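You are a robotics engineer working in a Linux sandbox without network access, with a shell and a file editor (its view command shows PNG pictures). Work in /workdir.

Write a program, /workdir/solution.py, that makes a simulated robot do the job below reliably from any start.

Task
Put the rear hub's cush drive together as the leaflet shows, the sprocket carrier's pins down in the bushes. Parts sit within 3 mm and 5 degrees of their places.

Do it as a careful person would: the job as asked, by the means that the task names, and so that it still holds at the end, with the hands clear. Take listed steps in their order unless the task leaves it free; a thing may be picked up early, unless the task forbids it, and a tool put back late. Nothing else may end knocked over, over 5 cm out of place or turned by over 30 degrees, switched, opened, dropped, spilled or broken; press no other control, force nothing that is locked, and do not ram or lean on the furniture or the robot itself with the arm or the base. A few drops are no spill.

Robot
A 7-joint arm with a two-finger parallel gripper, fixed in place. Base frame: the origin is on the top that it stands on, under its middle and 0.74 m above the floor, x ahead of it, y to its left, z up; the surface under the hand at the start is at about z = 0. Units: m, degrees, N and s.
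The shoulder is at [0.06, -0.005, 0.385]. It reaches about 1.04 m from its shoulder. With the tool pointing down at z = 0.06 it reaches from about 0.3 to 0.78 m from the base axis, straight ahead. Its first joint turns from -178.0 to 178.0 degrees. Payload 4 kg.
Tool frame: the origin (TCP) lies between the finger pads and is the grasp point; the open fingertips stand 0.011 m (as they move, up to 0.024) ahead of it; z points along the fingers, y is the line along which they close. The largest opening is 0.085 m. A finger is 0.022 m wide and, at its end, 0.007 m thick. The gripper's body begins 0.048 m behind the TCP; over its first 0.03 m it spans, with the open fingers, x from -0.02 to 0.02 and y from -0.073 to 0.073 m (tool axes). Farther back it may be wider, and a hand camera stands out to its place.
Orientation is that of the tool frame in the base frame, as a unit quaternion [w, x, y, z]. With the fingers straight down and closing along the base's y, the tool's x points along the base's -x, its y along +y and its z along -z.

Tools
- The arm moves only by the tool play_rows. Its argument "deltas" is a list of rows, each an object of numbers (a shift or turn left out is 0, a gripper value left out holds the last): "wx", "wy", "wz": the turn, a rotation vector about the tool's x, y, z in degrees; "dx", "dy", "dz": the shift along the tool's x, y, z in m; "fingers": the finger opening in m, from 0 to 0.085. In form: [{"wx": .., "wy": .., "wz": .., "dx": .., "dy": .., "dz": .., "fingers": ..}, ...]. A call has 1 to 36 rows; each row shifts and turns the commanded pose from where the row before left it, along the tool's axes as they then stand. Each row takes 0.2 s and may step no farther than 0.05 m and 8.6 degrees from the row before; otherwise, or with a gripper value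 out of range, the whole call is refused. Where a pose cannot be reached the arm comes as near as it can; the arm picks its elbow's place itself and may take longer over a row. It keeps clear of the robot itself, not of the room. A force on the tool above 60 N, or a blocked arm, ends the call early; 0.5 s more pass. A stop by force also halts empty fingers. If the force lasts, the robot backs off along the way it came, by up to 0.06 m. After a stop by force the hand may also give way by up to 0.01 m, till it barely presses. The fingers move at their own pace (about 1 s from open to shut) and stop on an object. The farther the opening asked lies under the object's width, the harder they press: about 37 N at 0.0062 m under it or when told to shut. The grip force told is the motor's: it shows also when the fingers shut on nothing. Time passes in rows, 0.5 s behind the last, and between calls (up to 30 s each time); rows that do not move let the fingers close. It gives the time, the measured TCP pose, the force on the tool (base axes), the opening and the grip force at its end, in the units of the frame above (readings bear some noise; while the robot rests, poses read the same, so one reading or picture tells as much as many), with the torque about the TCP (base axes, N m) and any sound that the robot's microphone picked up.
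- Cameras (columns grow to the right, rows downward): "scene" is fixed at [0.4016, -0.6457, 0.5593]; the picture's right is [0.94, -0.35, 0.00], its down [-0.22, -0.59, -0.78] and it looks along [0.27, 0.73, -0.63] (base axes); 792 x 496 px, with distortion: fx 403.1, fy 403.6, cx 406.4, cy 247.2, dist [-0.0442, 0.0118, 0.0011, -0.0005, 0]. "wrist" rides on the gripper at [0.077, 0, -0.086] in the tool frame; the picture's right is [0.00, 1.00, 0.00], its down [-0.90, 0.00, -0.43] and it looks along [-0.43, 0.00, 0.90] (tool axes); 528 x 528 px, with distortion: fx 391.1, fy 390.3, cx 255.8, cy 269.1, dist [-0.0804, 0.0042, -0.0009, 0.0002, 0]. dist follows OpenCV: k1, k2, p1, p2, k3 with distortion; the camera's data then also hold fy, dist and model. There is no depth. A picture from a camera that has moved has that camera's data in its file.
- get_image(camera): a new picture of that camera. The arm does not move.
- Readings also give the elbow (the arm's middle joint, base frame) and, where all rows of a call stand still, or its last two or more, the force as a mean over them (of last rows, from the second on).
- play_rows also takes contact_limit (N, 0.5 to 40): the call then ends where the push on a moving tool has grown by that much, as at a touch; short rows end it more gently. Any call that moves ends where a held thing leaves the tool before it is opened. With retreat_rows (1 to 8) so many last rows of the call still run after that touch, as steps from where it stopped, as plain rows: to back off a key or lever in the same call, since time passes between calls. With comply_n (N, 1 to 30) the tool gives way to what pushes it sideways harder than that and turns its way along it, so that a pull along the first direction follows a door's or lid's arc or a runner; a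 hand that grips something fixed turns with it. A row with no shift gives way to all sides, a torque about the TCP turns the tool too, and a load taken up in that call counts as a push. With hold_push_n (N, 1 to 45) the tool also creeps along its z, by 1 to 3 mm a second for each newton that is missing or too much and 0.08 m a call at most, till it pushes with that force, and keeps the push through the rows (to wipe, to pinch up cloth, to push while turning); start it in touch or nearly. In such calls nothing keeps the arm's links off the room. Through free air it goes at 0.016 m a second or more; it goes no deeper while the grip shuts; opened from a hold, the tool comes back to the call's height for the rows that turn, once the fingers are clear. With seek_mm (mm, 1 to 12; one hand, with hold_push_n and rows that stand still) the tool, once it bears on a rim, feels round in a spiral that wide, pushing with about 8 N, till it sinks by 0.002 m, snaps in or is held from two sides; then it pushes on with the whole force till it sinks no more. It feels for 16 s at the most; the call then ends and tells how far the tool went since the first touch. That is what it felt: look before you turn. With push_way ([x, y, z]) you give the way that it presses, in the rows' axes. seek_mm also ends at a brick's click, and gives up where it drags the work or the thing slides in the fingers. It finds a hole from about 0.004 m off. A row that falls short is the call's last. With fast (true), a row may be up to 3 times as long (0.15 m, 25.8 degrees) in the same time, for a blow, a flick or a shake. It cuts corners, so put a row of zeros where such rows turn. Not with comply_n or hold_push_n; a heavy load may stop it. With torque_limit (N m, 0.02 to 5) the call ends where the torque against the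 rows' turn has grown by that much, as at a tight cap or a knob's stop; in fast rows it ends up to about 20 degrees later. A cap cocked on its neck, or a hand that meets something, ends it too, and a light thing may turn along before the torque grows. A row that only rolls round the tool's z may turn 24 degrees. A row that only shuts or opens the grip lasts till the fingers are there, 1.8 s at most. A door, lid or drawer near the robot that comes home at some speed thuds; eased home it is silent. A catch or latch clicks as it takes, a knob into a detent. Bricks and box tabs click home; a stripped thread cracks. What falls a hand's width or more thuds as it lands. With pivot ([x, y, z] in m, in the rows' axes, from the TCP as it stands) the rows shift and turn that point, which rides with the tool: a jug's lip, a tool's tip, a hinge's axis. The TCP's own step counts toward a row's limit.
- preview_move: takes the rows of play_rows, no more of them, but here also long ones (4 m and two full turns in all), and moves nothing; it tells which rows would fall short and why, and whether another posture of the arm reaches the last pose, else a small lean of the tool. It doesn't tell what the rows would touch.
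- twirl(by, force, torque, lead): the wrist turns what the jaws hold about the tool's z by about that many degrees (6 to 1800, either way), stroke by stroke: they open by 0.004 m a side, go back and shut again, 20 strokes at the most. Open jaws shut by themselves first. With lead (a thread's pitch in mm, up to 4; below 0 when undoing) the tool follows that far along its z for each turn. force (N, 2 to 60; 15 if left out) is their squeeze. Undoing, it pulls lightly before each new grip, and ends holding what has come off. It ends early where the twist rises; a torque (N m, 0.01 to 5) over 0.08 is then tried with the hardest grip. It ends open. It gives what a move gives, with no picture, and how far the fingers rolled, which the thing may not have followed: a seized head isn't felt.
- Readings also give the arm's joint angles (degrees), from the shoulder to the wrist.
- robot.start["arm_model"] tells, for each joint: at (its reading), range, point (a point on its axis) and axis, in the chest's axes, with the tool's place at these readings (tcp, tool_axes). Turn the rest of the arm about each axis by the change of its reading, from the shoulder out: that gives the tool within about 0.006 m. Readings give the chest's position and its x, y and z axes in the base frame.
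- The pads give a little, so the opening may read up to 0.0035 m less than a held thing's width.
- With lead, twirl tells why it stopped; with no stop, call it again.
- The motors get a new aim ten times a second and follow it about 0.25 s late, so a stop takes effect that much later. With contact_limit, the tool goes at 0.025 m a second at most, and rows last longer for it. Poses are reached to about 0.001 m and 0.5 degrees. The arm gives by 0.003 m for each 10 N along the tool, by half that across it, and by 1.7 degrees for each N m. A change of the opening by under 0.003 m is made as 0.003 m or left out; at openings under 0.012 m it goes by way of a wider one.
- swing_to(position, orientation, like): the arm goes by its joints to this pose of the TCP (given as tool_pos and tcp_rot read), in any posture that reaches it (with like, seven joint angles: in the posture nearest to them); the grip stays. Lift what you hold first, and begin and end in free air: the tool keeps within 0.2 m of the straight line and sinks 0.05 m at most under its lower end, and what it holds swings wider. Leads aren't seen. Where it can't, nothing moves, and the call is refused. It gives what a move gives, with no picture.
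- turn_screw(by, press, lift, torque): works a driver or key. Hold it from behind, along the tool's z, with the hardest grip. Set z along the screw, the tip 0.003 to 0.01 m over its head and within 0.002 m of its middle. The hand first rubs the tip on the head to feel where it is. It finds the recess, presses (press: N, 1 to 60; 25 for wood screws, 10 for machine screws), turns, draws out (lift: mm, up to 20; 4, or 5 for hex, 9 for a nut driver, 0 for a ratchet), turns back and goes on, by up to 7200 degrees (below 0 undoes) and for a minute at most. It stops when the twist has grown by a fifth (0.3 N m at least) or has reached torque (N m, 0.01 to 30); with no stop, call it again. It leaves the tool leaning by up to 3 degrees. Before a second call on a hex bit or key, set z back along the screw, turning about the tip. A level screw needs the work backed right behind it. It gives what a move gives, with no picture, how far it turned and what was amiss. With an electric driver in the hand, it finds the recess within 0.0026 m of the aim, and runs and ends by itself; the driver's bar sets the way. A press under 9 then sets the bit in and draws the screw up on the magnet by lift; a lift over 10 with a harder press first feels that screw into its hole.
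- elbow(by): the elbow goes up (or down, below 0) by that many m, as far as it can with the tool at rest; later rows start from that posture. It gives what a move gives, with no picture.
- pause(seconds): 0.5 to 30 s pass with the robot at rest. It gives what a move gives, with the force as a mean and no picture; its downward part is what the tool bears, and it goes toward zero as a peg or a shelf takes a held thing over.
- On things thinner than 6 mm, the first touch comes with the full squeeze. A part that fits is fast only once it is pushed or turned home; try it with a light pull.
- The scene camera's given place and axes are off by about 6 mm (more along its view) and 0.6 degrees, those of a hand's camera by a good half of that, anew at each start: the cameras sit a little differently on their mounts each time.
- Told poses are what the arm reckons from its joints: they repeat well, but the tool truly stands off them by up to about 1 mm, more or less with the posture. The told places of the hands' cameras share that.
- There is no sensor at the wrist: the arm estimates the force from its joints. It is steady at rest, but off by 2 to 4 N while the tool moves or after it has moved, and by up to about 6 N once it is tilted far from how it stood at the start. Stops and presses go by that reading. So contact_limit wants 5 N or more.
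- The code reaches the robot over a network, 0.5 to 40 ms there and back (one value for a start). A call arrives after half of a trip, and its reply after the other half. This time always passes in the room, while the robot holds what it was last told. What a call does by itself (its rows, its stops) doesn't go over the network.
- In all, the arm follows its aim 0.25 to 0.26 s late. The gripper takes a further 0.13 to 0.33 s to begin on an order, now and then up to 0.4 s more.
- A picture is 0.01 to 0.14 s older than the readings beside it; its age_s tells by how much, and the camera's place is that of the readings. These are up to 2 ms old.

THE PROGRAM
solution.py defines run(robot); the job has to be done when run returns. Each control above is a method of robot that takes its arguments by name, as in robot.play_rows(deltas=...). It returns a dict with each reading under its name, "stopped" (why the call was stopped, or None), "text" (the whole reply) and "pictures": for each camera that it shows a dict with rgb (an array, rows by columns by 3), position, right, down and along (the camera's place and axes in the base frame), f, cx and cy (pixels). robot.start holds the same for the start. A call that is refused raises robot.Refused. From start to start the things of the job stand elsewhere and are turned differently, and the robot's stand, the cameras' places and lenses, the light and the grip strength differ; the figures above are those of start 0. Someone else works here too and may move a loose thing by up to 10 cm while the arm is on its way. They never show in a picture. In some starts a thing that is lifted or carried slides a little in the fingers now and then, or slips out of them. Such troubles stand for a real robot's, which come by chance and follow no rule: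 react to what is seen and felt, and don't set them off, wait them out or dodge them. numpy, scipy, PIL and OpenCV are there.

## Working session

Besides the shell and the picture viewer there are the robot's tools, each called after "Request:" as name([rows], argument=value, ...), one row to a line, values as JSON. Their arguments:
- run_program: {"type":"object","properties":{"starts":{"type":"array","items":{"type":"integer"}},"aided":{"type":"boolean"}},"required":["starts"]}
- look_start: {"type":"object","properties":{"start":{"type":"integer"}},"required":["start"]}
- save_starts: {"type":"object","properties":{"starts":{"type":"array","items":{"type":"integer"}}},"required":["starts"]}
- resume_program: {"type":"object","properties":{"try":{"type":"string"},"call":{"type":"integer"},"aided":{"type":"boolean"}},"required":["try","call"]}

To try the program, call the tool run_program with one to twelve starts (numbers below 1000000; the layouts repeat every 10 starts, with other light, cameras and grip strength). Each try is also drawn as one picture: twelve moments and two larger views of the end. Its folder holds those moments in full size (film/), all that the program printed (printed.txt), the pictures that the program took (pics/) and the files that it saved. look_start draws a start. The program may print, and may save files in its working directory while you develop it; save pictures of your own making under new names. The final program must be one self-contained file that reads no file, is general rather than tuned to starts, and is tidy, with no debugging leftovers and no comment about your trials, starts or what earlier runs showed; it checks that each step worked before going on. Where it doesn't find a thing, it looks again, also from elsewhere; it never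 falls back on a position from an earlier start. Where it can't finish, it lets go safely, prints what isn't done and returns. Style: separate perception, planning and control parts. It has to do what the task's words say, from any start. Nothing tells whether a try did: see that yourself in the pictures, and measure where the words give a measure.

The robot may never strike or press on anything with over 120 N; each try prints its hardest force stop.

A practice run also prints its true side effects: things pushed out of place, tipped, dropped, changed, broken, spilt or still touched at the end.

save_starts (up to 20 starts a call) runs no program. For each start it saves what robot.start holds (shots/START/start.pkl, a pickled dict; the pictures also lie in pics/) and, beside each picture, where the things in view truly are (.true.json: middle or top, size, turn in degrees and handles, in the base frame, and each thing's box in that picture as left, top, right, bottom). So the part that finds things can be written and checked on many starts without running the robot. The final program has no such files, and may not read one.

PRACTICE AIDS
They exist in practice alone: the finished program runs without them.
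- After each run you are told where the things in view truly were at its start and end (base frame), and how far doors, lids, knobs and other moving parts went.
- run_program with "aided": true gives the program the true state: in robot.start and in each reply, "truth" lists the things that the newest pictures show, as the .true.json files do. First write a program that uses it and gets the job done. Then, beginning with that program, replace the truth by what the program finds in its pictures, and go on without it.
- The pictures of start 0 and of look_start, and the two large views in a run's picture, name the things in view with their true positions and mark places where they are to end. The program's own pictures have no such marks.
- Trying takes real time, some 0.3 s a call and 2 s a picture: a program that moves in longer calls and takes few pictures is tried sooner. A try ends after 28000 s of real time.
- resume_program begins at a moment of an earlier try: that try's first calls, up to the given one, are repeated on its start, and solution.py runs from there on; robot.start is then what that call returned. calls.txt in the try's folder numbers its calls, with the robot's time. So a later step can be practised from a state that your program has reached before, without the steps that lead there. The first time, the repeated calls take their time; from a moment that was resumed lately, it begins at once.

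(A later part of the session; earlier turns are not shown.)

```bash
cd /workdir; wc -l src/*.py; cat src/d_control.py
```

```text
  305 src/a_model.py
  741 src/b_perception.py
  381 src/c_planning.py
  497 src/d_control.py
 1924 total
# =============================================================================
# Control
# =============================================================================

class Setback(Exception):
    """A step did not work out; the job looks again and retries."""


class Arm:
    """Moves the tool along ways of poses and keeps track of the commanded pose."""

    def __init__(self, robot):
        self.robot = robot
        self.reading = robot.start
        position, axes = self.frame
        self.aim = as_poses(position, axes, near=azimuth(position) + self.reading["joint angles"][6] - 180)
        self.mount = np.zeros(6)    # error of the hand camera's told place

    @property
    def frame(self):
        w, x, y, z = self.reading["tcp_rot"]
        return np.array(self.reading["tool_pos"], float), Rotation.from_quat([x, y, z, w]).as_matrix()

    @property
    def pose(self):
        return as_poses(*self.frame, near=self.aim[3])

    @property
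    def opening(self):
        return self.reading["width"]

    @property
    def wrist_flipped(self):
        """Whether the wrist has rolled over, which leaves its joints little room."""
        roll, bend = self.reading["joint angles"][4:6]
        return abs(roll) > 90 and bend < -5

    @staticmethod
    def rows(poses):
        axes = tool_axes(poses)
        shifts = np.einsum("nij,ni->nj", axes[:-1], np.diff(poses[:, :3], axis=0))
        turns = Rotation.from_matrix(np.swapaxes(axes[:-1], 1, 2) @ axes[1:]).as_rotvec(degrees=True)
        return [dict(zip(("dx", "dy", "dz", "wx", "wy", "wz"), map(float, row))) for row in np.hstack([shifts, turns])]

    def play(self, rows, **options):
        try:
            self.reading = self.robot.play_rows(deltas=rows, **options)
        except self.robot.Refused as refusal:
            self.aim = self.pose
            raise Setback(f"a move was refused ({refusal})") from refusal

    def can_follow(self, way):
        poses = steps_between([self.aim, *way], 0.5, 25)
        if len(poses) < 2:
            return True
        try:
            return "fall short" not in self.robot.preview_move(deltas=self.rows(poses[:37]))["text"]
        except self.robot.Refused:
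            return False

    def follow(self, way, stride=0.04, opening=None):
        """Move through free air, easing at each corner. Raises a Setback short of the end."""
        poses = [self.aim]
        for pose in way:
            leg = steps_between([poses[-1], pose], stride, 7.5)[1:]
            if len(leg):
                poses += [(poses[-1] + leg[0]) / 2, *leg[:-1], leg[-2:].mean(axis=0), pose, pose]
        poses = np.array(poses + [poses[-1]])
        for first in range(0, len(poses) - 1, 36):
            part = poses[first:first + 37]
            rows = self.rows(part)
            if opening is not None:
                rows[0]["fingers"] = float(opening)
            self.play(rows)
            self.aim = part[-1].copy()
            miss = self.pose - self.aim
            if self.reading["stopped"] or np.linalg.norm(miss[:3]) > 0.005 or np.abs(miss[3:]).max() > 2.5:
                self.aim = self.pose
                raise Setback(f"the arm stopped short ({self.reading['stopped'] or 'out of reach'})")
            self.aim += 0.3 * miss

    def feel(self, goal, force=8.0):
        """Move slowly and straight to a pose. Tells whether something stopped the tool first."""
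        start = self.aim
        length = np.linalg.norm(goal[:3] - start[:3])
        poses = np.linspace(start, goal, min(int(length / 0.003) + 2, 37))
        self.play(self.rows(poses), contact_limit=force)
        share = (self.frame[0] - start[:3]) @ unit(goal[:3] - start[:3]) / max(length, 1e-6)
        stopped = bool(self.reading["stopped"]) or (1 - share) * length > 0.004
        self.aim = start + np.clip(share, 0, 1) * (goal - start) if stopped else goal.copy()
        return stopped

    def seek(self):
        """Bear down lightly and feel round for a hole, then take the force off again."""
        down = -UP @ tool_axes(self.aim)
        self.play([{"dx": 0.0}] * 8, hold_push_n=10, push_way=down.tolist(), seek_mm=3)
        for _ in range(6):
            push = self.reading["wrist_force"][2]
            if push < 4:
                break
            self.play([dict(zip(("dx", "dy", "dz"), map(float, -0.0003 * push * down)))])
        self.aim = self.pose

    def swing(self, pose, joint_angles):
        """Go to a pose by the joints, in the posture nearest to some joint angles."""
        x, y, z, w = Rotation.from_matrix(tool_axes(pose)).as_quat()
        with suppress(self.robot.Refused):
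            self.reading = self.robot.swing_to(position=pose[:3].tolist(), orientation=[w, x, y, z], like=joint_angles)
            self.aim = as_poses(*self.frame, near=pose[3])

    def set_jaws(self, opening):
        self.play([{"fingers": float(np.clip(opening, 0.0, FULL_OPENING))}])

    def raise_elbow(self, allowed_sag):
        """Bring the elbow back up, away from the bench, if it has drifted down."""
        sag = elbow_and_wrist(self.aim)[0][2] - self.reading["elbow"][2]
        if sag > allowed_sag:
            with suppress(self.robot.Refused):
                self.reading = self.robot.elbow(by=float(sag))

    def look(self):
        data = self.robot.get_image(camera="wrist")["pictures"]["wrist"]
        return Picture(data, self.mount, hand=(*self.frame, self.opening))


class Job:
    """The steps of the assembly, each checked before the next."""

    SETBACKS = 10       # in a row, before giving up
    HOVER = 0.012

    def __init__(self, robot):
        self.arm = Arm(robot)
        self.scene = Scene()
        self.grasp = None
        self.vain_searches = 0
        self.doubted = []       # places where a close look did not show what was expected

    # --- moving -------------------------------------------------------------

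    def travel(self, goals, openings=None, onward=lambda index: []):
        """Go to the first goal that has a clear way, also for the moves onward from it. Tells which."""
        held = self.grasp.held if self.grasp else None
        if goals and not held and self.arm.wrist_flipped:
            self.straighten_arm()
        for allowed_sag in (0.04, 0.005) if goals else ():
            self.arm.raise_elbow(allowed_sag)
            for index, goal in enumerate(goals):
                jaws = openings[index] if openings else None
                way = plan_route(self.scene, self.arm.aim, goal, max(self.arm.opening, jaws or 0.0), held)
                if way is not None and self.arm.can_follow(way[1:] + onward(index)):
                    self.arm.follow(way[1:], stride=0.025 if held else 0.04, opening=jaws)
                    return index
        raise Setback("there is no clear way to the next pose")

    def rise(self, by):
        """Go straight up, drawing in towards the shoulder where the arm is at its full stretch."""
        goal = shifted(self.arm.aim, by * UP)
        if not np.isfinite(strain(goal, slack=1)):
            goal = backed_off(shifted(self.arm.aim, by / 2 * UP), by / 2)
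        if by > 0:
            self.arm.follow([goal], stride=0.012)

    def straighten_arm(self):
        """Go up above everything on the bench and bring the arm back to its usual posture there."""
        pose, joint_angles = rest_pose(float(azimuth(self.arm.aim)))
        for _ in range(6):
            with suppress(Setback):
                self.rise(min(pose[2] - self.arm.aim[2], 0.08))
        if self.arm.aim[2] > LEAFLET_HEIGHT:
            self.arm.swing(pose, joint_angles)

    def pictures(self, views):
        """Pictures from those of the views that can be reached."""
        for view in views:
            goals = plan_views(self.scene, view, self.arm.aim)
            try:
                self.travel(goals, [FULL_OPENING] * len(goals))
            except Setback:
                continue
            yield self.arm.look()

    # --- finding things -----------------------------------------------------

    def find_bench(self):
        """Find the hub, the board under it and the leaflet from high up. Gives the pictures that show them."""
        self.rise(0.35 - self.arm.aim[2])
        arc = SHOULDER * [1, 1, 0] + 0.42 * spokes(9, azimuth(self.arm.aim))[[0, 1, -1, 2, -2, 3, -3]]
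        for first in self.pictures(View(spot, 0.55) for spot in arc):
            guess, pictures, hub, board, leaflet = find_hub(first), [first], None, None, None
            headings = azimuth(guess.pos) + np.array([-100, -260, -180]) if guess else []
            for picture in self.pictures(View(guess.pos, 0.55, 0, heading) for heading in headings):
                pictures.append(picture)
                hub = find_hub(picture) or hub
                if hub and len(pictures) > 2:
                    board = find_board(pictures, hub)
                    leaflet = board and find_leaflet(pictures, board)
                if leaflet:
                    break
            if board:
                self.scene.hub, self.scene.board, self.scene.leaflet = hub, board, leaflet
                return pictures
        raise Setback("the hub and its board were not found")

    def calibrate_camera(self):
        """Look at the hub from all round to learn how the hand camera truly sits. Gives the pictures."""
        pictures, centre = [], self.scene.hub.pos
        wishes = ((-290, 0.24), (-215, 0.2), (-140, 0.24), (-65, 0.2), (-180, 0.3), (-100, 0.3), (-260, 0.3))
        views = [View(centre, distance, 17, azimuth(centre) + heading) for heading, distance in wishes]
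        for picture in self.pictures(views):
            pictures.append(picture)
            hub = calibrate(pictures, self.scene.hub) if len(pictures) >= 4 else None
            if hub:
                self.scene.hub = hub
                return pictures
        raise Setback("the hand camera could not be calibrated on the hub")

    def survey(self):
        """Learn where everything stands."""
        scene = self.scene
        pictures = self.find_bench() + self.calibrate_camera()
        scene.board = find_board(pictures, scene.hub) or scene.board
        scene.leaflet = find_leaflet(pictures, scene.board) or scene.leaflet
        update_seats(pictures, scene, range(len(scene.seats)), needed=2)
        for picture in pictures:
            self.observe(picture)
        self.search(lambda: not scene.missing())

    def observe(self, picture):
        update_parts(picture, self.scene)

    def look_at(self, view):
        for picture in self.pictures([view]):
            self.observe(picture)

    def doubt(self, body, complaint):
        """Raise a Setback as a close look does not show a body, unless it has twice been found there again."""
        if count_near(self.doubted, body.pos, 0.01) < 2:
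            self.doubted.append(body.pos)
            raise Setback(f"the {body.kind.name} {complaint}")

    def locate_hub(self):
        """Measure the hub from above, and look for it from farther off if it has been moved."""
        for picture in self.pictures(View(self.scene.hub.pos, distance) for distance in (0.27, 0.42)):
            if follow_hub(picture, self.scene) or find_moved_hub(picture, self.scene):
                return

    def inspect(self, body):
        """Look at the hub or the carrier from three sides for what has fallen into a seat or lies on top."""
        scene, centre = self.scene, body.pos + 0.025 * UP
        middle = azimuth(centre) - 180
        headings = sorted([middle - 105, middle, middle + 105], reverse=bool(self.arm.aim[3] > middle))
        pictures = list(self.pictures(View(centre, 0.21, 20, heading) for heading in headings))
        for picture in pictures:
            register(picture, body, scene.fitted())
        update_seats(pictures, scene, range(len(scene.seats)), needed=2)
        for picture in pictures:
            self.observe(picture)
        if len(pictures) > 1:
            update_fallen_parts(pictures, scene, body)

    def search(self, find):
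        """Look over the bench, the nearest views of each round first, until find() gives something."""
        found = find()
        for views in plan_search(self.scene, self.vain_searches):
            while views and not found:
                views.sort(key=lambda view: np.linalg.norm(view.target[:2] - self.arm.aim[:2]))
                self.look_at(views.pop(0))
                found = find()
        self.vain_searches += not found
        return found

    def confirm(self, indices):
        """Look at the hub, from other sides if need be, until these seats are seen to hold their parts."""
        self.scene.filled -= indices
        centre = np.append(self.scene.hub.pos[:2], self.scene.seats[max(indices)].target.pos[2])
        views = [View(centre, 0.2, 20, self.arm.aim[3] + swing) for swing in (0, 90, -90)]
        for picture in chain([self.arm.look()], self.pictures(views)):
            update_seats([picture], self.scene, indices, needed=1)
            if indices <= self.scene.filled:
                return
        raise Setback(f"the {self.scene.wanted()[0].name} is not down in its seat")

    # --- handling -----------------------------------------------------------

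    def approach(self, part, purpose):
        """Bring the hand close to a part, looking at it again from there. Gives the part and its grasp."""
        for _ in range(3):
            grasps = plan_grasps(self.scene, part, purpose, self.arm.aim)
            grasp = grasps[self.travel([backed_off(g.pose, STANDOFF) for g in grasps], [g.opening for g in grasps],
                                       lambda i: [grasps[i].pose, shifted(grasps[i].pose, 0.03 * UP)])]
            self.observe(self.arm.look())
            planned, part = part, self.scene.recognise(part)
            if part is None:
                self.scene.misgrips.append(grasp.pose)
                self.doubt(planned, "is not as it was seen")
                self.scene.loose.append(part := planned)
            grasp = grasp.following(planned, part)
            way_in = steps_between([self.arm.aim, grasp.pose], 0.01, 5)
            room = clearance(self.scene, way_in, grasp.opening, without=part).min()
            if np.linalg.norm(part.pos - planned.pos) < 0.008 and room > 0.001:
                return part, grasp
        self.scene.misgrips.append(grasp.pose)
        raise Setback(f"there is no clear grasp on the {part.kind.name}")

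    def close_on(self, part, grasp):
        """Put the fingers round a part, check in a picture that it is between them, and shut them on it."""
        self.arm.follow([backed_off(grasp.pose, 0.04)], stride=0.012)
        if self.arm.feel(grasp.pose) and np.linalg.norm(self.arm.aim[:3] - grasp.pose[:3]) > 0.003:
            raise Setback(f"the hand met something on its way to the {part.kind.name}")
        picture, blockers = self.arm.look(), self.scene.solids(without=part)
        seen = measure_at_rest(part, picture, blockers)
        if seen is None and share_in_view(part, picture, blockers) > 0.5:
            self.doubt(part, "is not between the fingers")
        pose = grasp.following(part, seen or part).pose
        if np.linalg.norm(pose[:2] - self.arm.pose[:2]) > 0.0015:
            self.arm.feel(pose)
        self.arm.set_jaws(0.0)
        if not -0.004 < self.arm.opening - grasp.width < 0.003:
            self.arm.set_jaws(grasp.opening)
            raise Setback(f"the jaws did not shut on the {part.kind.name}")

    def pick(self, part, purpose):
        part, grasp = self.approach(part, purpose)
        try:
            self.close_on(part, grasp)
        except Setback:
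            self.scene.misgrips.append(grasp.pose)
            self.arm.follow([backed_off(self.arm.aim, 0.03)], stride=0.012)
            raise
        self.scene.loose.remove(part)
        self.grasp = grasp
        self.rise(0.05)

    @property
    def holding(self):
        return self.grasp is not None and self.arm.opening > self.grasp.width - 0.004

    @property
    def held_part(self):
        """The held part in the base frame."""
        if not self.holding:
            raise Setback(f"the {self.grasp.held.kind.name} slipped out of the fingers")
        return self.grasp.held.out_of(*self.arm.frame)

    def check_hold(self):
        """Measure how the part sits in the hand now. Gives the picture."""
        picture = self.arm.look()
        self.grasp.held = measure_in_hand(self.held_part, picture) or self.grasp.held
        return picture

    def let_go(self):
        self.arm.set_jaws(self.grasp.width + 0.01)
        self.grasp = None
        self.rise(0.06)

    def set_down(self, upright):
        """Rest the held part on a free spot of the board, on end or lying as it is."""
        held, width = self.grasp.held, self.grasp.width
        poses = plan_set_downs(self.scene, held, np.eye(3), self.arm.aim, width) if upright else []
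        poses = poses or plan_set_downs(self.scene, held, self.held_part.rot, self.arm.aim, width)
        pose = poses[self.travel([shifted(pose, 0.025 * UP) for pose in poses], onward=lambda i: [poses[i]])]
        target = held.out_of(pose[:3], tool_axes(pose))
        self.check_hold()
        pose = pose_to_hold(self.grasp.held, target, near=pose[3])
        self.arm.follow([shifted(pose, 0.012 * UP)], stride=0.012)
        self.arm.feel(shifted(pose, -0.004 * UP), force=6)
        self.scene.loose.append(replace(target, pos=np.append(self.held_part.pos[:2], target.pos[2])))
        if target.tilt > 30:
            self.scene.put_aside.append(target.pos)
        self.let_go()

    def free_hand(self):
        """Put down what is held, on a free spot or else straight below, and lift the open hand."""
        if self.holding:
            with suppress(Setback):
                self.set_down(upright=True)
        for _ in range(4):
            if not self.holding or self.arm.feel(shifted(self.arm.aim, -0.1 * UP), force=6):
                break
        if self.grasp:
            self.let_go()

    def line_up(self, index):
        """Bring the held part just over its seat, measuring both in the same picture."""
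        scene, kind = self.scene, self.grasp.held.kind
        for _ in range(4):
            picture = self.check_hold()
            part = self.held_part
            if kind is not CARRIER and not follow_hub(picture, scene, [part]):
                self.doubt(scene.hub, "is not where it was")
            seat = scene.seats[index]
            centre = seat.target.pos[:2]
            spin = part.yaw + (wrap(seat.target.yaw - part.yaw, 72) if kind is CARRIER else 0.0)
            target = Body(kind, np.append(centre, seat.mouth + 0.005 + kind.length / 2), turn("z", spin))
            pose = pose_to_hold(self.grasp.held, target, near=self.arm.aim[3])
            if np.linalg.norm(part.pos[:2] - centre) < 0.003 and part.tilt < 3:
                return self.arm.follow([pose], stride=0.006)
            self.arm.follow([shifted(pose, (self.HOVER - 0.005) * UP)], stride=0.006)
        raise Setback(f"the {kind.name} could not be lined up with its seat")

    def insert(self, index):
        """Lower the held part into its seat as far as the fingers allow, and let go of it."""
        kind, seat = self.grasp.held.kind, self.scene.seats[index]
        hovers = plan_hovers(self.scene, self.grasp.held, seat, self.arm.aim, self.grasp.width, self.HOVER)
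        self.travel(hovers, onward=lambda i: [shifted(hovers[i], -0.03 * UP)])
        full = seat.mouth - (seat.target.pos[2] - kind.length / 2)
        enough = full - 0.004 if kind is CARRIER else 0.005

        def depth():
            return seat.mouth - (self.held_part.pos[2] - kind.length / 2)

        def lower():
            way = np.linspace(self.arm.aim, shifted(self.arm.aim, (depth() - full - 0.003) * UP), 40)
            free = np.cumprod(clearance(self.scene, way, self.grasp.width + 0.007) > 0.0015).sum()
            self.arm.feel(way[max(free, 1) - 1])

        for attempt in range(4):
            self.line_up(index)
            for _ in range(3):      # the rub of a chamfer stops the tool too
                if depth() < enough:
                    lower()
            if depth() < enough and attempt > 0:
                self.arm.seek()
            if depth() >= enough:
                return self.let_go()
            self.arm.follow([shifted(self.arm.aim, (depth() + self.HOVER) * UP)], stride=0.006)
        raise Setback(f"the {kind.name} did not go into its seat")

    # --- the job ------------------------------------------------------------

    def advance(self):
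        """Fill the first empty seat, or get a part ready for that."""
        scene, kind = self.scene, self.scene.wanted()[0]
        choice = self.search(lambda: kind not in scene.wanted() or plan_pick(scene, kind, self.arm.aim))
        if kind not in scene.wanted():
            return
        choice = choice or plan_pick(scene, kind, self.arm.aim, last_resort=True)
        if not choice:
            raise Setback(f"no {kind.name} was found that can be grasped")
        part, purpose = choice
        self.pick(part, purpose)
        free = scene.free_seats(kind)
        if purpose != "fit" or part.kind is not kind or not free:
            return self.set_down(upright=purpose != "shift")
        self.insert(free[0])
        self.confirm(scene.exposed(scene.filled | {free[0]}))

    def recover(self):
        """Get the hand free and clear, and see where things are now."""
        spot = np.append(self.arm.pose[:2], 0.03)
        self.free_hand()
        self.rise(0.1 - self.arm.aim[2])
        self.look_at(View(spot, 0.24))
        at_hub = np.linalg.norm(self.scene.hub.pos[:2] - spot[:2]) < 0.1
        if at_hub:
            self.locate_hub()
        for body in sorted(self.scene.platforms(), key=lambda body: np.linalg.norm(body.pos - spot)):
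            if self.scene.missing() or (at_hub and body not in self.scene.loose):
                self.inspect(body)
        self.search(lambda: not self.scene.missing())

    def assemble(self):
        """Work on until all seats are filled, recovering from setbacks as long as the job gets on."""
        step, most_filled, setbacks, steps = self.survey, 0, 0, 0
        while step != self.advance or self.scene.wanted():
            try:
                step()
                step = self.advance
            except Setback as setback:
                print(f"Looking again: {setback}.")
                setbacks += 1
                step = step if step == self.survey else self.recover
            steps += 1
            if len(self.scene.filled) > most_filled:
                most_filled, setbacks, steps = len(self.scene.filled), 0, 0
            if setbacks >= self.SETBACKS or steps >= 3 * self.SETBACKS:
                return

    def withdraw(self):
        with suppress(Setback):
            self.free_hand()
            self.rise(0.25 - self.arm.aim[2])


def run(robot):
    job = Job(robot)
    try:
        job.assemble()
    finally:
        job.withdraw()
    if job.scene.hub is None:
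        print("Not done: the hub was not found, so nothing is fitted.")
    elif job.scene.wanted():
        print(f"Not done. Still to fit: {', '.join(kind.name for kind in job.scene.wanted())}.")
    else:
        print("The cush drive is together.")
```

```bash
cd /workdir; cat src/a_model.py src/c_planning.py
```

```text
"""Assemble a rear hub's cush drive in the leaflet's order.

The brass tube goes into the hub's centre, five bushes into its pockets, the
sprocket carrier's pins into the bushes and the black spacer into the carrier.
Lengths are in metres and angles in degrees, in the robot's base frame.
"""
from contextlib import suppress
from dataclasses import dataclass, replace
from functools import lru_cache
from itertools import chain, product

import cv2
import numpy as np
from scipy.optimize import least_squares
from scipy.spatial.transform import Rotation


# =============================================================================
# The kit and the hand
# =============================================================================

@dataclass(frozen=True)
class Kind:
    """A kind of part. Its own frame has z along the axis, with 0 at mid-height."""
    name: str
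    radius: float       # where it is gripped
    length: float
    bore: float         # radius
    grip_depth: float = 0.0


TUBE = Kind("brass distance tube", 0.013, 0.038, 0.0084, 0.015)
BUSH = Kind("cush bush", 0.015, 0.030, 0.0064, 0.014)
SPACER = Kind("black axle spacer", 0.0155, 0.036, 0.0088, 0.014)
CARRIER = Kind("sprocket carrier", 0.025, 0.050, 0.0158, 0.013)
HUB = Kind("rear wheel hub", 0.0717, 0.032, 0.0141)
SMALL_KINDS = (TUBE, BUSH, SPACER)

CHAMFER = 0.001
BOARD_SIZE = np.array([0.58, 0.29])
BOARD_TOP = 0.012
HUB_TOP = BOARD_TOP + HUB.length
HUB_FLANGE = 0.084          # radius
POCKET_CIRCLE = 0.0473      # radius; the carrier's pins share it
POCKET_DEPTH = 0.020
PIN_LENGTH = 0.018
SPACER_DEPTH = 0.024        # of its seat in the carrier's boss
SPROCKET_RADIUS = 0.079
SPROCKET_FACE = 0.008       # height in the carrier's frame
LEAFLET_WIDTH, LEAFLET_HEIGHT, LEAFLET_RUN, LEAFLET_DEPTH = 0.422, 0.265, 0.155, 0.2

FULL_OPENING = 0.085
PAD_HALF_WIDTH = 0.011
UP = np.array([0.0, 0.0, 1.0])


def unit(v):
    return v / np.maximum(np.linalg.norm(v, axis=-1, keepdims=True), 1e-12)


def turn(axes, angles):
    return Rotation.from_euler(axes, angles, degrees=True).as_matrix()


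def wrap(angle, period=360.0):
    return (angle + period / 2) % period - period / 2


def ramp(value, zero, one):
    return np.clip((value - zero) / (one - zero), 0.0, 1.0)


def count_near(places, point, within):
    return sum(np.linalg.norm(point[..., :2] - place[:2], axis=-1) < within for place in places)


def spokes(count, phase=0.0):
    """Unit vectors spread evenly round the z axis."""
    a = np.radians(phase + np.arange(count) * 360.0 / count)
    return np.stack([np.cos(a), np.sin(a), np.zeros(count)], axis=1)


def frame_along(axis):
    """A frame whose z is this axis and whose y is level."""
    y = unit(np.cross(UP, axis)) if abs(axis[2]) < 0.99999 else np.array([0.0, 1.0, 0.0])
    return np.column_stack([np.cross(y, axis), y, axis])


@dataclass(eq=False)
class Body:
    """A part and its pose. On the hub and the carrier, x points at a pocket or a pin."""
    kind: Kind
    pos: np.ndarray
    rot: np.ndarray
    mark: float = 1.0       # how well the last picture bore it out

    @property
    def axis(self):
        return self.rot[:, 2]

    @property
    def tilt(self):
        return np.degrees(np.arccos(min(abs(self.axis[2]), 1.0)))

    @property
    def yaw(self):
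        return np.degrees(np.arctan2(self.rot[1, 0], self.rot[0, 0]))

    @property
    def half_height(self):
        tilt = np.radians(self.tilt)
        return self.kind.radius * np.sin(tilt) + self.kind.length / 2 * np.cos(tilt)

    def to_world(self, points):
        return np.asarray(points) @ self.rot.T + self.pos

    def out_of(self, origin, axes):
        """This body, given in a frame, as seen from outside that frame."""
        return Body(self.kind, origin + axes @ self.pos, axes @ self.rot)

    def into(self, origin, axes):
        return Body(self.kind, (self.pos - origin) @ axes, axes.T @ self.rot)

    def drums(self):
        """Coaxial cylinders (radius, low end, high end) that enclose the body."""
        half = self.kind.length / 2
        if self.kind is CARRIER:
            return [(CARRIER.radius, 0.0, half), (SPROCKET_RADIUS, PIN_LENGTH - half, SPROCKET_FACE + 0.002),
                    (POCKET_CIRCLE + 0.008, -half, 0.0)]
        if self.kind is HUB:
            return [(HUB.radius, -half, half), (HUB_FLANGE, -half, 0.008 - half)]
        return [(self.kind.radius, -half, half)]

    def outline_points(self):
        return self.to_world(np.vstack([radius * spokes(int(12 + 250 * radius)) + z * UP
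                                        for radius, low, high in self.drums() for z in (low, high)]))

    def distance(self, points):
        offset = points - self.pos
        along = offset @ self.axis
        across = np.sqrt(np.maximum(np.einsum("...i,...i", offset, offset) - along ** 2, 0.0))
        return np.min([corner_distance(across - radius, np.abs(along - (low + high) / 2) - (high - low) / 2)
                       for radius, low, high in self.drums()], axis=0)


def corner_distance(*gaps):
    """Signed distance from a solid, given the signed gaps to its faces along square axes."""
    outside = np.sqrt(sum(np.maximum(gap, 0.0) ** 2 for gap in gaps))
    return outside + np.minimum(np.max(gaps, axis=0), 0.0)


@dataclass(eq=False)
class Footprint:
    """A place and a direction on the bench."""
    xy: np.ndarray
    yaw: float

    def local(self, points):
        return (points - np.append(self.xy, 0.0)) @ turn("z", self.yaw)

    def to_world(self, points):
        return np.asarray(points) @ turn("z", self.yaw).T + np.append(self.xy, 0.0)


class Board(Footprint):
    """The board under the hub: its middle, with x along its length."""

    def margin(self, points):
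        """How far inside the outline points lie, seen from above."""
        return -corner_distance(*np.moveaxis(np.abs(self.local(points)[..., :2]) - BOARD_SIZE / 2, -1, 0))

    def distance(self, points):
        return corner_distance(-self.margin(points), points[..., 2] - BOARD_TOP)


class Leaflet(Footprint):
    """The leaflet on its stand: the middle of its foot, with x the way that it leans."""

    def distance(self, points):
        x, y, z = np.moveaxis(self.local(points), -1, 0)
        face = (z * LEAFLET_RUN - x * LEAFLET_HEIGHT) / np.hypot(LEAFLET_RUN, LEAFLET_HEIGHT)
        return np.max([face, np.abs(y) - LEAFLET_WIDTH / 2, z - LEAFLET_HEIGHT], axis=0)


class StandPlate:
    """The plate at the arm's foot, which juts out over the bench."""
    MIDDLE, HALF_SIZE = np.array([-0.0125, 0.0375, 0.0775]), np.array([0.1475, 0.1725, 0.0225])

    def distance(self, points):
        return corner_distance(*np.moveaxis(np.abs(points - self.MIDDLE) - self.HALF_SIZE, -1, 0))


@dataclass(eq=False)
class Seat:
    """Where a part is to end, and the height at which it begins to go in."""
    target: Body
    mouth: float

    def holds(self, part):
        """Whether a part is at the target, as closely as one picture can tell."""
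        offset = part.pos - self.target.pos
        return (np.hypot(*offset[:2]) < 0.004 and abs(offset[2]) < 0.004 and part.tilt < 4
                and (part.kind is not CARRIER or abs(wrap(part.yaw - self.target.yaw, 72)) < 5))


def seats_of(hub):
    """The seats, in the leaflet's order."""
    def seat(kind, xy, foot, mouth):
        return Seat(Body(kind, np.append(xy, foot + kind.length / 2), turn("z", hub.yaw)), mouth)

    floor = HUB_TOP - POCKET_DEPTH
    bush_top = floor + BUSH.length
    boss_top = bush_top - PIN_LENGTH + CARRIER.length
    return [seat(TUBE, hub.pos[:2], floor, HUB_TOP),
            *[seat(BUSH, p[:2], floor, HUB_TOP) for p in hub.to_world(POCKET_CIRCLE * spokes(5))],
            seat(CARRIER, hub.pos[:2], bush_top - PIN_LENGTH, bush_top),
            seat(SPACER, hub.pos[:2], boss_top - SPACER_DEPTH, boss_top)]


class Scene:
    """What is known to stand on the bench."""

    def __init__(self):
        self.hub = self.board = self.leaflet = None
        self.loose = []
        self.filled = set()     # indices into the seats
        self.misgrips = []      # tool poses at which a grasp has failed
        self.put_aside = []     # places to which parts were shifted

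    @property
    def seats(self):
        return seats_of(self.hub)

    def fitted(self):
        return [seat.target for index, seat in enumerate(self.seats) if index in self.filled] if self.hub else []

    def bodies(self, without=None):
        return [body for body in [self.hub, *self.fitted(), *self.loose] if body is not None and body is not without]

    def large_bodies(self):
        return [body for body in self.bodies() if body.kind not in SMALL_KINDS]

    def platforms(self):
        """The large bodies on which a part can come to lie; first the hub, or the carrier that covers it."""
        covered = any(body.kind is CARRIER for body in self.fitted())
        return [body for body in self.large_bodies() if not (covered and body.kind is HUB)]

    def move_hub(self, place, yaw):
        self.hub = Body(HUB, np.append(place[:2], self.hub.pos[2]), turn("z", yaw))

    def fixtures(self):
        return [thing for thing in (StandPlate(), self.board, self.leaflet) if thing]

    def solids(self, without=None):
        return self.fixtures() + self.bodies(without)

    def wanted(self):
        """The kind of part for each empty seat."""
        return [seat.target.kind for index, seat in enumerate(self.seats) if index not in self.filled]

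    def free_seats(self, kind, without=None):
        """The empty seats for a kind that no loose part lies across."""
        def blocked(target):
            return any(target.distance(part.outline_points()).min() < 0.002
                       for part in self.loose if part is not without)

        return [index for index, seat in enumerate(self.seats)
                if seat.target.kind is kind and index not in self.filled and not blocked(seat.target)]

    def exposed(self, filled):
        """Those of some filled seats that the carrier does not cover."""
        return {index for index in filled if self.seats[index].target.kind in (CARRIER, SPACER)} or filled

    def recognise(self, part):
        """The loose part that is this one measured anew, or None."""
        alike = [other for other in self.loose if other.kind is part.kind and abs(other.axis @ part.axis) > 0.9]
        return next((other for other in alike if np.linalg.norm(other.pos - part.pos) < 0.02), None)

    def missing(self):
        """The kinds of which fewer parts are known than there are empty seats."""
        wanted, known = self.wanted(), [part.kind for part in self.loose]
        return {kind for kind in wanted if known.count(kind) < wanted.count(kind)}


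def fingertip_reach(opening):
    """How far the fingertips stand ahead of the TCP."""
    return float(np.interp(opening, [0.03, 0.05, 0.07, FULL_OPENING], [0.0238, 0.0211, 0.0162, 0.011]))


def finger_boxes(opening):
    """Boxes (x range, y range, z range) round both fingers, from the tips back, in the tool frame."""
    inner, tip = opening / 2, fingertip_reach(opening)
    finger = [((-PAD_HALF_WIDTH, PAD_HALF_WIDTH), (inner, inner + 0.0075), (tip - 0.04, tip)),
              ((-0.008, 0.008), (inner + 0.0075, inner + 0.0135), (tip - 0.04, tip - 0.006)),
              ((-0.014, 0.014), (inner, inner + 0.028), (tip - 0.062, tip - 0.04)),
              ((-0.02, 0.02), (0.0, 0.066 + 0.2 * inner), (-0.1, tip - 0.062))]
    return [(x, (side * y[0], side * y[1]), z) for x, y, z in finger for side in (1, -1)]


HAND_BOXES = [((-0.038, 0.038), (-0.038, 0.038), (-0.14, -0.07)),       # gripper body
              ((-0.058, -0.03), (-0.02, 0.02), (-0.14, -0.095)),        # its connector
              ((0.04, 0.1), (-0.014, 0.014), (-0.114, -0.08)),          # hand camera
              ((0.03, 0.08), (-0.048, 0.048), (-0.18, -0.14)),          # vision module
              ((-0.045, 0.045), (-0.045, 0.045), (-0.35, -0.14))]       # wrist
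CAMERA_IN_TOOL = np.array([0.077, 0.0, -0.086])
# =============================================================================
# Planning
#
# A tool pose is [x, y, z, heading, roll, lean]; arrays may hold many of them.
# The heading is that of the tool's -x and a positive lean points the fingers
# that way. Headings lie within one turn below the arm's azimuth, which keeps
# moves between them away from the last joint's end stop.
# =============================================================================

FINGERS_DOWN = np.diag([-1.0, 1.0, -1.0])
SHOULDER = np.array([0.06, 0.0, 0.385])
UPPER_ARM, FOREARM, WRIST_TO_TCP = 0.4208, 0.3143, 0.3095
TRANSIT_MARGIN = 0.012
TRANSIT_FLOOR = 0.06        # clears a small part that stands where none is known
STANDOFF = 0.06
DETOUR = 2.5                # the cost of first shifting a part to where it is easier to get at
SURVEYED_BORDER = 0.35      # farther from the board, the bench counts as blocked up to the leaflet's height


def tool_axes(poses):
    angles = np.asarray(poses)[..., 3:] * [1, 1, -1]
    return turn("ZXY", angles) @ FINGERS_DOWN


def azimuth(points):
    """Direction from the shoulder, continuous all round the arm's front and sides."""
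    return np.degrees(np.arctan2(points[..., 1] - SHOULDER[1], points[..., 0] - SHOULDER[0]))


def as_poses(positions, axes, near=None):
    angles = Rotation.from_matrix(axes @ FINGERS_DOWN).as_euler("ZXY", degrees=True) * [1, 1, -1]
    middle = azimuth(positions - WRIST_TO_TCP * axes[..., 2]) - 180 if near is None else near
    angles[..., 0] = middle + wrap(angles[..., 0] - middle)
    return np.concatenate([np.broadcast_to(positions, angles.shape), angles], axis=-1)


def shifted(poses, by):
    moved = np.array(poses, float)
    moved[..., :3] += by
    return moved


def backed_off(poses, by):
    return shifted(poses, -by * tool_axes(poses)[..., 2])


def steps_between(way, stride, twist):
    """Poses along the straight legs of a way, no farther apart than a stride and a twist."""
    poses = [np.asarray(way[0], float)[None]]
    for a, b in zip(way, way[1:]):
        count = np.ceil(max(np.linalg.norm(b[:3] - a[:3]) / stride,
                            np.hypot(abs(b[3] - a[3]) + abs(b[5] - a[5]) / 2, np.linalg.norm(b[4:] - a[4:])) / twist))
        poses.append(np.linspace(a, b, int(count) + 1)[1:])
    return np.vstack(poses)


def elbow_and_wrist(poses):
    """Where the arm's middle joints are with the elbow at its highest."""
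    wrist = backed_off(poses, WRIST_TO_TCP)[..., :3]
    span = np.linalg.norm(wrist - SHOULDER, axis=-1, keepdims=True)
    out = (wrist - SHOULDER) / span
    cosine = np.clip((span ** 2 + FOREARM ** 2 - UPPER_ARM ** 2) / (2 * span * FOREARM), -1, 1)
    return wrist - FOREARM * (cosine * out + np.sqrt(1 - cosine ** 2) * np.cross(unit(np.cross(UP, out)), out)), wrist


def strain(poses, slack=0.0):
    """How awkward poses are for the arm with its elbow up; infinite where they are out of reach."""
    axes = tool_axes(poses)
< truncated lines 374-398 >
...HAND_BOXES):
        spacing, pad = (0.007, 0.0) if index < 4 else (0.01, 0.001) if index < 6 else (0.022, 0.006)
        grid = np.array(list(product(*[np.linspace(a, b, int(np.ceil(abs(b - a) / spacing)) + 1) for a, b in box])))
        skin = np.any([np.isclose(grid[:, i], end) for i in range(3) for end in box[i]], axis=0)
        points.append(grid[skin])
        padding.append(np.full(skin.sum(), pad))
    return np.vstack(points), np.concatenate(padding)


def hand_at(poses, opening, held=None):
    """The points of the hand, and of what it holds, at each pose, with their padding."""
    points, padding = hand_points(round(opening * 1000))
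    if held:
        outline = held.outline_points()
        points, padding = np.vstack([points, outline]), np.append(padding, np.full(len(outline), 0.002))
    return points @ np.swapaxes(tool_axes(poses), 1, 2) + poses[:, None, :3], padding


def room_at(scene, points, without=None, berth=0.0):
    """Distance of points from the nearest obstacle; parts count as wider by the berth."""
    surveyed = scene.board.margin(points) + SURVEYED_BORDER if scene.board else np.full(points.shape[:-1], -1.0)
    gaps = [points[..., 2], corner_distance(surveyed, points[..., 2] - LEAFLET_HEIGHT),
            *[thing.distance(points) for thing in scene.fixtures()]]
    if scene.leaflet:
        gaps += [scene.leaflet.distance(points) - 0.002, LEAFLET_DEPTH - scene.leaflet.local(points)[..., 0]]
    gap = np.min(gaps, axis=0)
    low_down = points[..., 2] < 0.16
    for body in scene.bodies(without):
        gap[low_down] = np.minimum(gap[low_down], body.distance(points[low_down]) - berth)
    return gap


def clearance(scene, poses, opening, held=None, without=None, berth=0.0):
    """The least room round the hand, and round what it holds, at each pose."""
    poses, room = np.atleast_2d(poses), []
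    for some in np.array_split(poses, len(poses) // 100 + 1):
        points, padding = hand_at(some, opening, held)
        room.append((room_at(scene, points, without, berth) - padding).min(axis=1))
    return np.concatenate(room)


def plan_route(scene, start, goal, opening, held=None):
    """The lowest clear way between two poses, as a list of poses, or None."""
    margin = min(TRANSIT_MARGIN, clearance(scene, [start, goal], opening, held).min() - 0.002)
    ends = np.array([start, goal])
    ends[:, 2] += np.maximum(TRANSIT_FLOOR - hand_at(ends, opening, held)[0][..., 2].min(axis=1), 0.0)
    for rise in (None, 0.0, 0.02, 0.04, 0.07, 0.11, 0.16, 0.24):
        a, b = ends.copy()
        if rise is not None:
            a[2] = b[2] = max(a[2], b[2]) + rise
        middle = (a + b) / 2
        middle[:2] = SHOULDER[:2] + 0.48 * unit(middle[:2] - SHOULDER[:2])
        for via in ([], [np.append(b[:3], a[3:])], [np.append(a[:3], b[3:])],
                    [np.append(middle[:3], a[3:]), np.append(middle[:3], b[3:])]):
            way = [start, a, *via, b, goal]
            poses = steps_between(way, 0.015, 6)
            if np.isfinite(strain(poses[1:], slack=1)).all() and clearance(scene, poses, opening, held).min() >= margin:
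                return way
    return None


def effort(poses, start):
    """A small cost for turning the hand away from how it stands."""
    return np.linalg.norm(poses[..., 3:] - start[3:], axis=-1) / 300


def best_first(costs, count=8):
    return [index for index in np.argsort(costs)[:count] if np.isfinite(costs[index])]


def rest_pose(bearing):
    """A pose high over the bench, and the joint angles that reach it with the elbow up and the wrist unturned."""
    position = SHOULDER * [1, 1, 0] + 0.42 * spokes(1, bearing)[0] + 0.36 * UP
    return np.append(position, [bearing - 180, 0.0, 0.0]), [bearing, 18.0, 0.0, 92.0, 0.0, 70.0, 0.0]


@dataclass(eq=False)
class View:
    """A wish for a picture. The slant is the angle between the line of sight and the vertical."""
    target: np.ndarray
    distance: float
    slant: float = 10.0
    heading: float = None


def plan_views(scene, view, start):
    """Poses, best first, from which the hand camera has the view's target above the open fingers."""
    sight = unit(np.array([-0.3, 0.0, 0.95]))
    axes = tool_axes(np.array([[0, 0, 0, h, 0, lean] for h in range(0, 360, 15) for lean in range(-48, 25, 8)], float))
    cameras = view.target - view.distance * axes @ sight
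    poses = as_poses(cameras - axes @ CAMERA_IN_TOOL, axes)
    cost = strain(poses) + np.abs(np.degrees(np.arccos(-(axes @ sight)[:, 2])) - view.slant) / 15
    cost += effort(poses, start) if view.heading is None else np.abs(wrap(poses[:, 3] - view.heading)) / 25
    keep = np.isfinite(cost)
    poses, cameras, cost = poses[keep], cameras[keep], cost[keep]
    if not len(poses):
        return []
    cost[clearance(scene, poses, FULL_OPENING) < 0.02] = np.inf
    if scene.leaflet:
        cost[scene.leaflet.distance(np.linspace(view.target, cameras, 12)).min(axis=0) < 0] = np.inf
    return [poses[index] for index in best_first(cost)]


def plan_search(scene, attempt):
    """Rounds of views: over the board, along its edges, then farther out. Each attempt looks from other places."""
    def grid(xs, ys, distance, slant):
        spots = scene.board.to_world(list(product(xs, ys, [0.0]))) + 0.06 * min(attempt, 1) * spokes(1, 140 * attempt)
        return [View(spot, distance, slant) for spot in spots if np.linalg.norm(spot[:2] - SHOULDER[:2]) > 0.18]

    yield grid((-0.22, 0.0, 0.22), [0.0], 0.4, 5)
    yield grid((-0.3, -0.1, 0.1, 0.3), (-0.15, 0.15), 0.27, 10)
    yield grid((-0.45, -0.22, 0.0, 0.22, 0.45), (-0.3, 0.3), 0.32, 20) + grid((-0.45, 0.45), (-0.1, 0.1), 0.32, 20)


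@dataclass(eq=False)
class Grasp:
    pose: np.ndarray
    width: float        # of the part between the pads
    opening: float      # of the jaws on the way in
    held: Body          # the part in the tool frame, its z towards the end that is to be the top
    cost: float

    def following(self, before, after):
        """The same grasp on a part whose measured pose has changed a little."""
        axis = after.axis * np.sign(after.axis @ before.axis)
        swing = Rotation.align_vectors([axis], [before.axis])[0].as_matrix()
        position = after.pos + swing @ (self.pose[:3] - before.pos)
        return replace(self, pose=as_poses(position, swing @ tool_axes(self.pose), near=self.pose[3]))


def side_grips(part, ends, spins, lean, height, beyond=0.0):
    """Grips across a part that aim at a height on its axis and reach a little beyond it.

    Each is the part's frame, the tool's axes and the fingertips' place in that frame, and the width.
    """
    for end, spin in product(ends, spins):
        frame = part.rot if part.kind is CARRIER else frame_along(end * part.axis)
        axes = turn("ZY", [spin, -lean]) @ FINGERS_DOWN
        yield frame, axes, height * UP + beyond * axes[:, 2], 2 * part.kind.radius


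def end_grips(part):
    """Grips on a lying part's two faces."""
    for end, spin, beyond in product((1, -1), range(0, 360, 15), (0.007, 0.003, -0.002)):
        axes = turn("ZX", [spin, 90])
        yield frame_along(end * part.axis), axes, beyond * axes[:, 2], part.kind.length


def grips_for(part, purpose):
    """Grips to 'fit' a part in its seat, to 'stand' it on end or to 'shift' it as it lies; each with a cost."""
    up = 1 if part.axis[2] >= 0 else -1
    if purpose == "fit":
        for lean in range(-32, 33, 8):
            depth = part.kind.grip_depth - 0.007 * abs(np.sin(np.radians(lean)))
            for grip in side_grips(part, [up], range(0, 360, 15), lean, part.kind.length / 2 - depth):
                yield *grip, abs(lean) / 12
        return
    spins = [side + roll for side in (0, 180) for roll in (-18, -12, -6, 0, 6, 12, 18)]
    leans = (-58, -52, -46, 26, 32, 38, 44) if purpose == "stand" else range(-90, 91, 15)
    places = {(-0.003, 0.002): 0.0, (-0.004, -0.001): 0.3, (-0.005, -0.004): 0.9, (0.001, 0.002): 0.3}
    for lean, (height, beyond) in product(leans, places):
        cost = places[height, beyond]
        if purpose == "stand":
            lowest = height - beyond * np.cos(np.radians(lean)) - PAD_HALF_WIDTH * abs(np.sin(np.radians(lean)))
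            if lowest < 0.003 - part.kind.length / 2:
                continue
            cost += abs(lean - 38) / 20 if lean > 0 else 0.8 + abs(lean + 52) / 15
        for grip in side_grips(part, (1, -1), spins if part.tilt > 45 else range(0, 360, 15), lean, height, beyond):
            yield *grip, cost
    if purpose == "shift" and part.tilt > 45:
        for grip in end_grips(part):
            yield *grip, 0.5


def plan_grasps(scene, part, purpose, start):
    """Clear grasps within reach, best first."""
    frames, local, tips, widths, cost = map(np.array, zip(*grips_for(part, purpose)))
    axes = frames @ local
    tcps = tips - np.array([fingertip_reach(width) for width in widths])[:, None] * local[..., 2]
    downward = np.flatnonzero((axes[:, 2, 2] < -0.4) & (np.abs(axes[:, 2, 1]) < 0.45))
    if not len(downward):
        return []
    poses = as_poses(part.pos + np.einsum("nij,nj->ni", frames, tcps)[downward], axes[downward])
    cost = (cost[downward] + strain(poses) + 0.3 * strain(backed_off(poses, STANDOFF), slack=1)
            + np.abs(poses[:, 4]) / 10 + effort(poses, start))
    for failed in scene.misgrips:
        cost += 1.5 * (np.linalg.norm(poses[:, :3] - failed[:3], axis=1) < 0.02) * (effort(poses, failed) < 0.1)
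    ranked = []
    for i in best_first(cost, 400):
        k = downward[i]
        if len(ranked) >= 8 and cost[i] > sorted(grasp.cost for grasp in ranked)[7]:
            break
        for extra, penalty in ((0.016, 0.0), (0.008, 1.0)):
            opening = widths[k] + extra
            closing = shifted(poses[i], (fingertip_reach(widths[k]) - fingertip_reach(opening)) * axes[k, :, 2])
            way = [closing, shifted(poses[i], 0.03 * UP), *[backed_off(poses[i], by) for by in (0.012, 0.03, STANDOFF)]]
            room = clearance(scene, way, opening, without=part).min()
            if room > 0.0012:
                sight_line = np.linspace(part.pos, poses[i, :3] + axes[k] @ CAMERA_IN_TOOL, 25)
                hidden = ramp(room_at(scene, sight_line, without=part).min(), 0.008, 0.0)
                crowded = ramp(clearance(scene, way, opening, without=part, berth=0.01).min(), 0.0, -0.008)
                penalty += max(0.005 - room, 0) / 0.002 + 2 * hidden + crowded
                held = Body(part.kind, -tcps[k] @ local[k], local[k].T)
                ranked.append(Grasp(poses[i], widths[k], opening, held, cost[i] + penalty))
                break
    return sorted(ranked, key=lambda grasp: grasp.cost)[:8]


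def plan_pick(scene, kind, start, last_resort=False):
    """The part to take on the way to fitting one of a kind, and what for; None if there is none.

    As a last resort come parts that the hand has missed often, and the neighbours of those that it can't get at.
    """
    def misgrips(part):
        return count_near(scene.misgrips, part.pos, 0.04)

    def rank(part):
        away = np.linalg.norm(part.pos[:2] - scene.hub.pos[:2])
        return misgrips(part) // 2, away > HUB_FLANGE, part.tilt > 30, away

    def cost(part, purpose):
        return min((grasp.cost for grasp in plan_grasps(scene, part, purpose, start)), default=np.inf)

    parts = sorted((part for part in scene.loose if part.kind is kind), key=rank)
    if last_resort:
        parts += [other for part in parts for other in scene.loose
                  if other.kind is not kind and other.distance(part.pos) < 0.06]
    else:
        parts = [part for part in parts if misgrips(part) < 4]
    for part in parts:
        if part.kind is kind and not scene.free_seats(kind, without=part) and part.distance(scene.hub.pos) > HUB_FLANGE:
            continue
        purpose = "fit" if part.tilt < 30 else "stand"
        direct, detour = cost(part, purpose), DETOUR * (1 + 2 * count_near(scene.put_aside, part.pos, 0.03))
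        if direct > detour and part.kind is not CARRIER and cost(part, "shift") + detour < direct:
            return part, "shift"
        if np.isfinite(direct):
            return part, purpose
    return None


def pose_to_hold(held, target, near=None):
    """The tool pose that brings a held part to a target pose."""
    axes = target.rot @ held.rot.T
    return as_poses(target.pos - axes @ held.pos, axes, near)


def plan_hovers(scene, held, seat, start, width, height):
    """Poses, best first, that hold a part upright with its foot at a height over its seat's mouth."""
    kind = held.kind
    spins = seat.target.yaw + np.arange(0, 360, 72 if kind is CARRIER else 15)
    centre = np.append(seat.target.pos[:2], seat.mouth + height + kind.length / 2)
    poses = np.array([pose_to_hold(held, Body(kind, centre, turn("z", spin))) for spin in spins])
    entered = shifted(poses, -(height + 0.008) * UP)
    room = clearance(scene, entered, width + 0.01)
    cost = strain(poses) + effort(poses, start) + np.where(room > 0.001, np.maximum(0.004 - room, 0) / 0.002, np.inf)
    return [poses[index] for index in best_first(cost)]


def plan_set_downs(scene, held, rot, start, width):
    """Poses, best first, that rest a held part, turned from rot about the vertical, on a free spot of the board.

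    A lying part is best laid across the arm's reach: so it is easiest to stand up.
    """
    grid = np.array(list(product(*[np.arange(0.035 - side / 2, side / 2 - 0.03, 0.02) for side in BOARD_SIZE], [0.0])))
    spots = scene.board.to_world(grid)
    outline = Body(held.kind, np.zeros(3), rot).outline_points()
    spots[:, 2] = BOARD_TOP - outline[:, 2].min()
    girth = np.linalg.norm(outline[:, :2], axis=1).max()
    to_edge = (BOARD_SIZE / 2 - np.abs(grid[:, :2])).min(axis=1)
    room = np.min([to_edge, *[body.distance(spots) for body in scene.bodies()]], axis=0) - girth
    reach = np.linalg.norm(spots[:, :2] - SHOULDER[:2], axis=1)
    cost = (np.where(room > 0.015, np.maximum(0.05 - room, 0) / 0.015, np.inf)
            + np.maximum(np.abs(reach - 0.52) - 0.1, 0) / 0.03
            + np.linalg.norm(spots[:, :2] - start[:2], axis=1) / 0.3 + count_near(scene.put_aside, spots, 0.03))
    chosen = best_first(cost, 25)
    if not chosen:
        return []
    placed = [Body(held.kind, spots[index], turn("z", spin) @ rot) for index in chosen for spin in range(0, 360, 20)]
    poses = np.array([pose_to_hold(held, part) for part in placed])
    lengthwise = np.array([part.axis[:2] @ unit(part.pos[:2] - SHOULDER[:2]) for part in placed])
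    cost = np.repeat(cost[chosen], 18) + strain(poses) + effort(poses, start) + 4 * lengthwise ** 2
    chosen = best_first(cost, 150)
    if not chosen:
        return []
    poses, cost = poses[chosen], cost[chosen]
    cost += np.maximum(0.12 - room_at(scene, elbow_and_wrist(poses)[1]), 0) / 0.03
    cost[clearance(scene, poses, width + 0.016, berth=0.012) < 0.001] = np.inf
    return [poses[index] for index in best_first(cost)]
```

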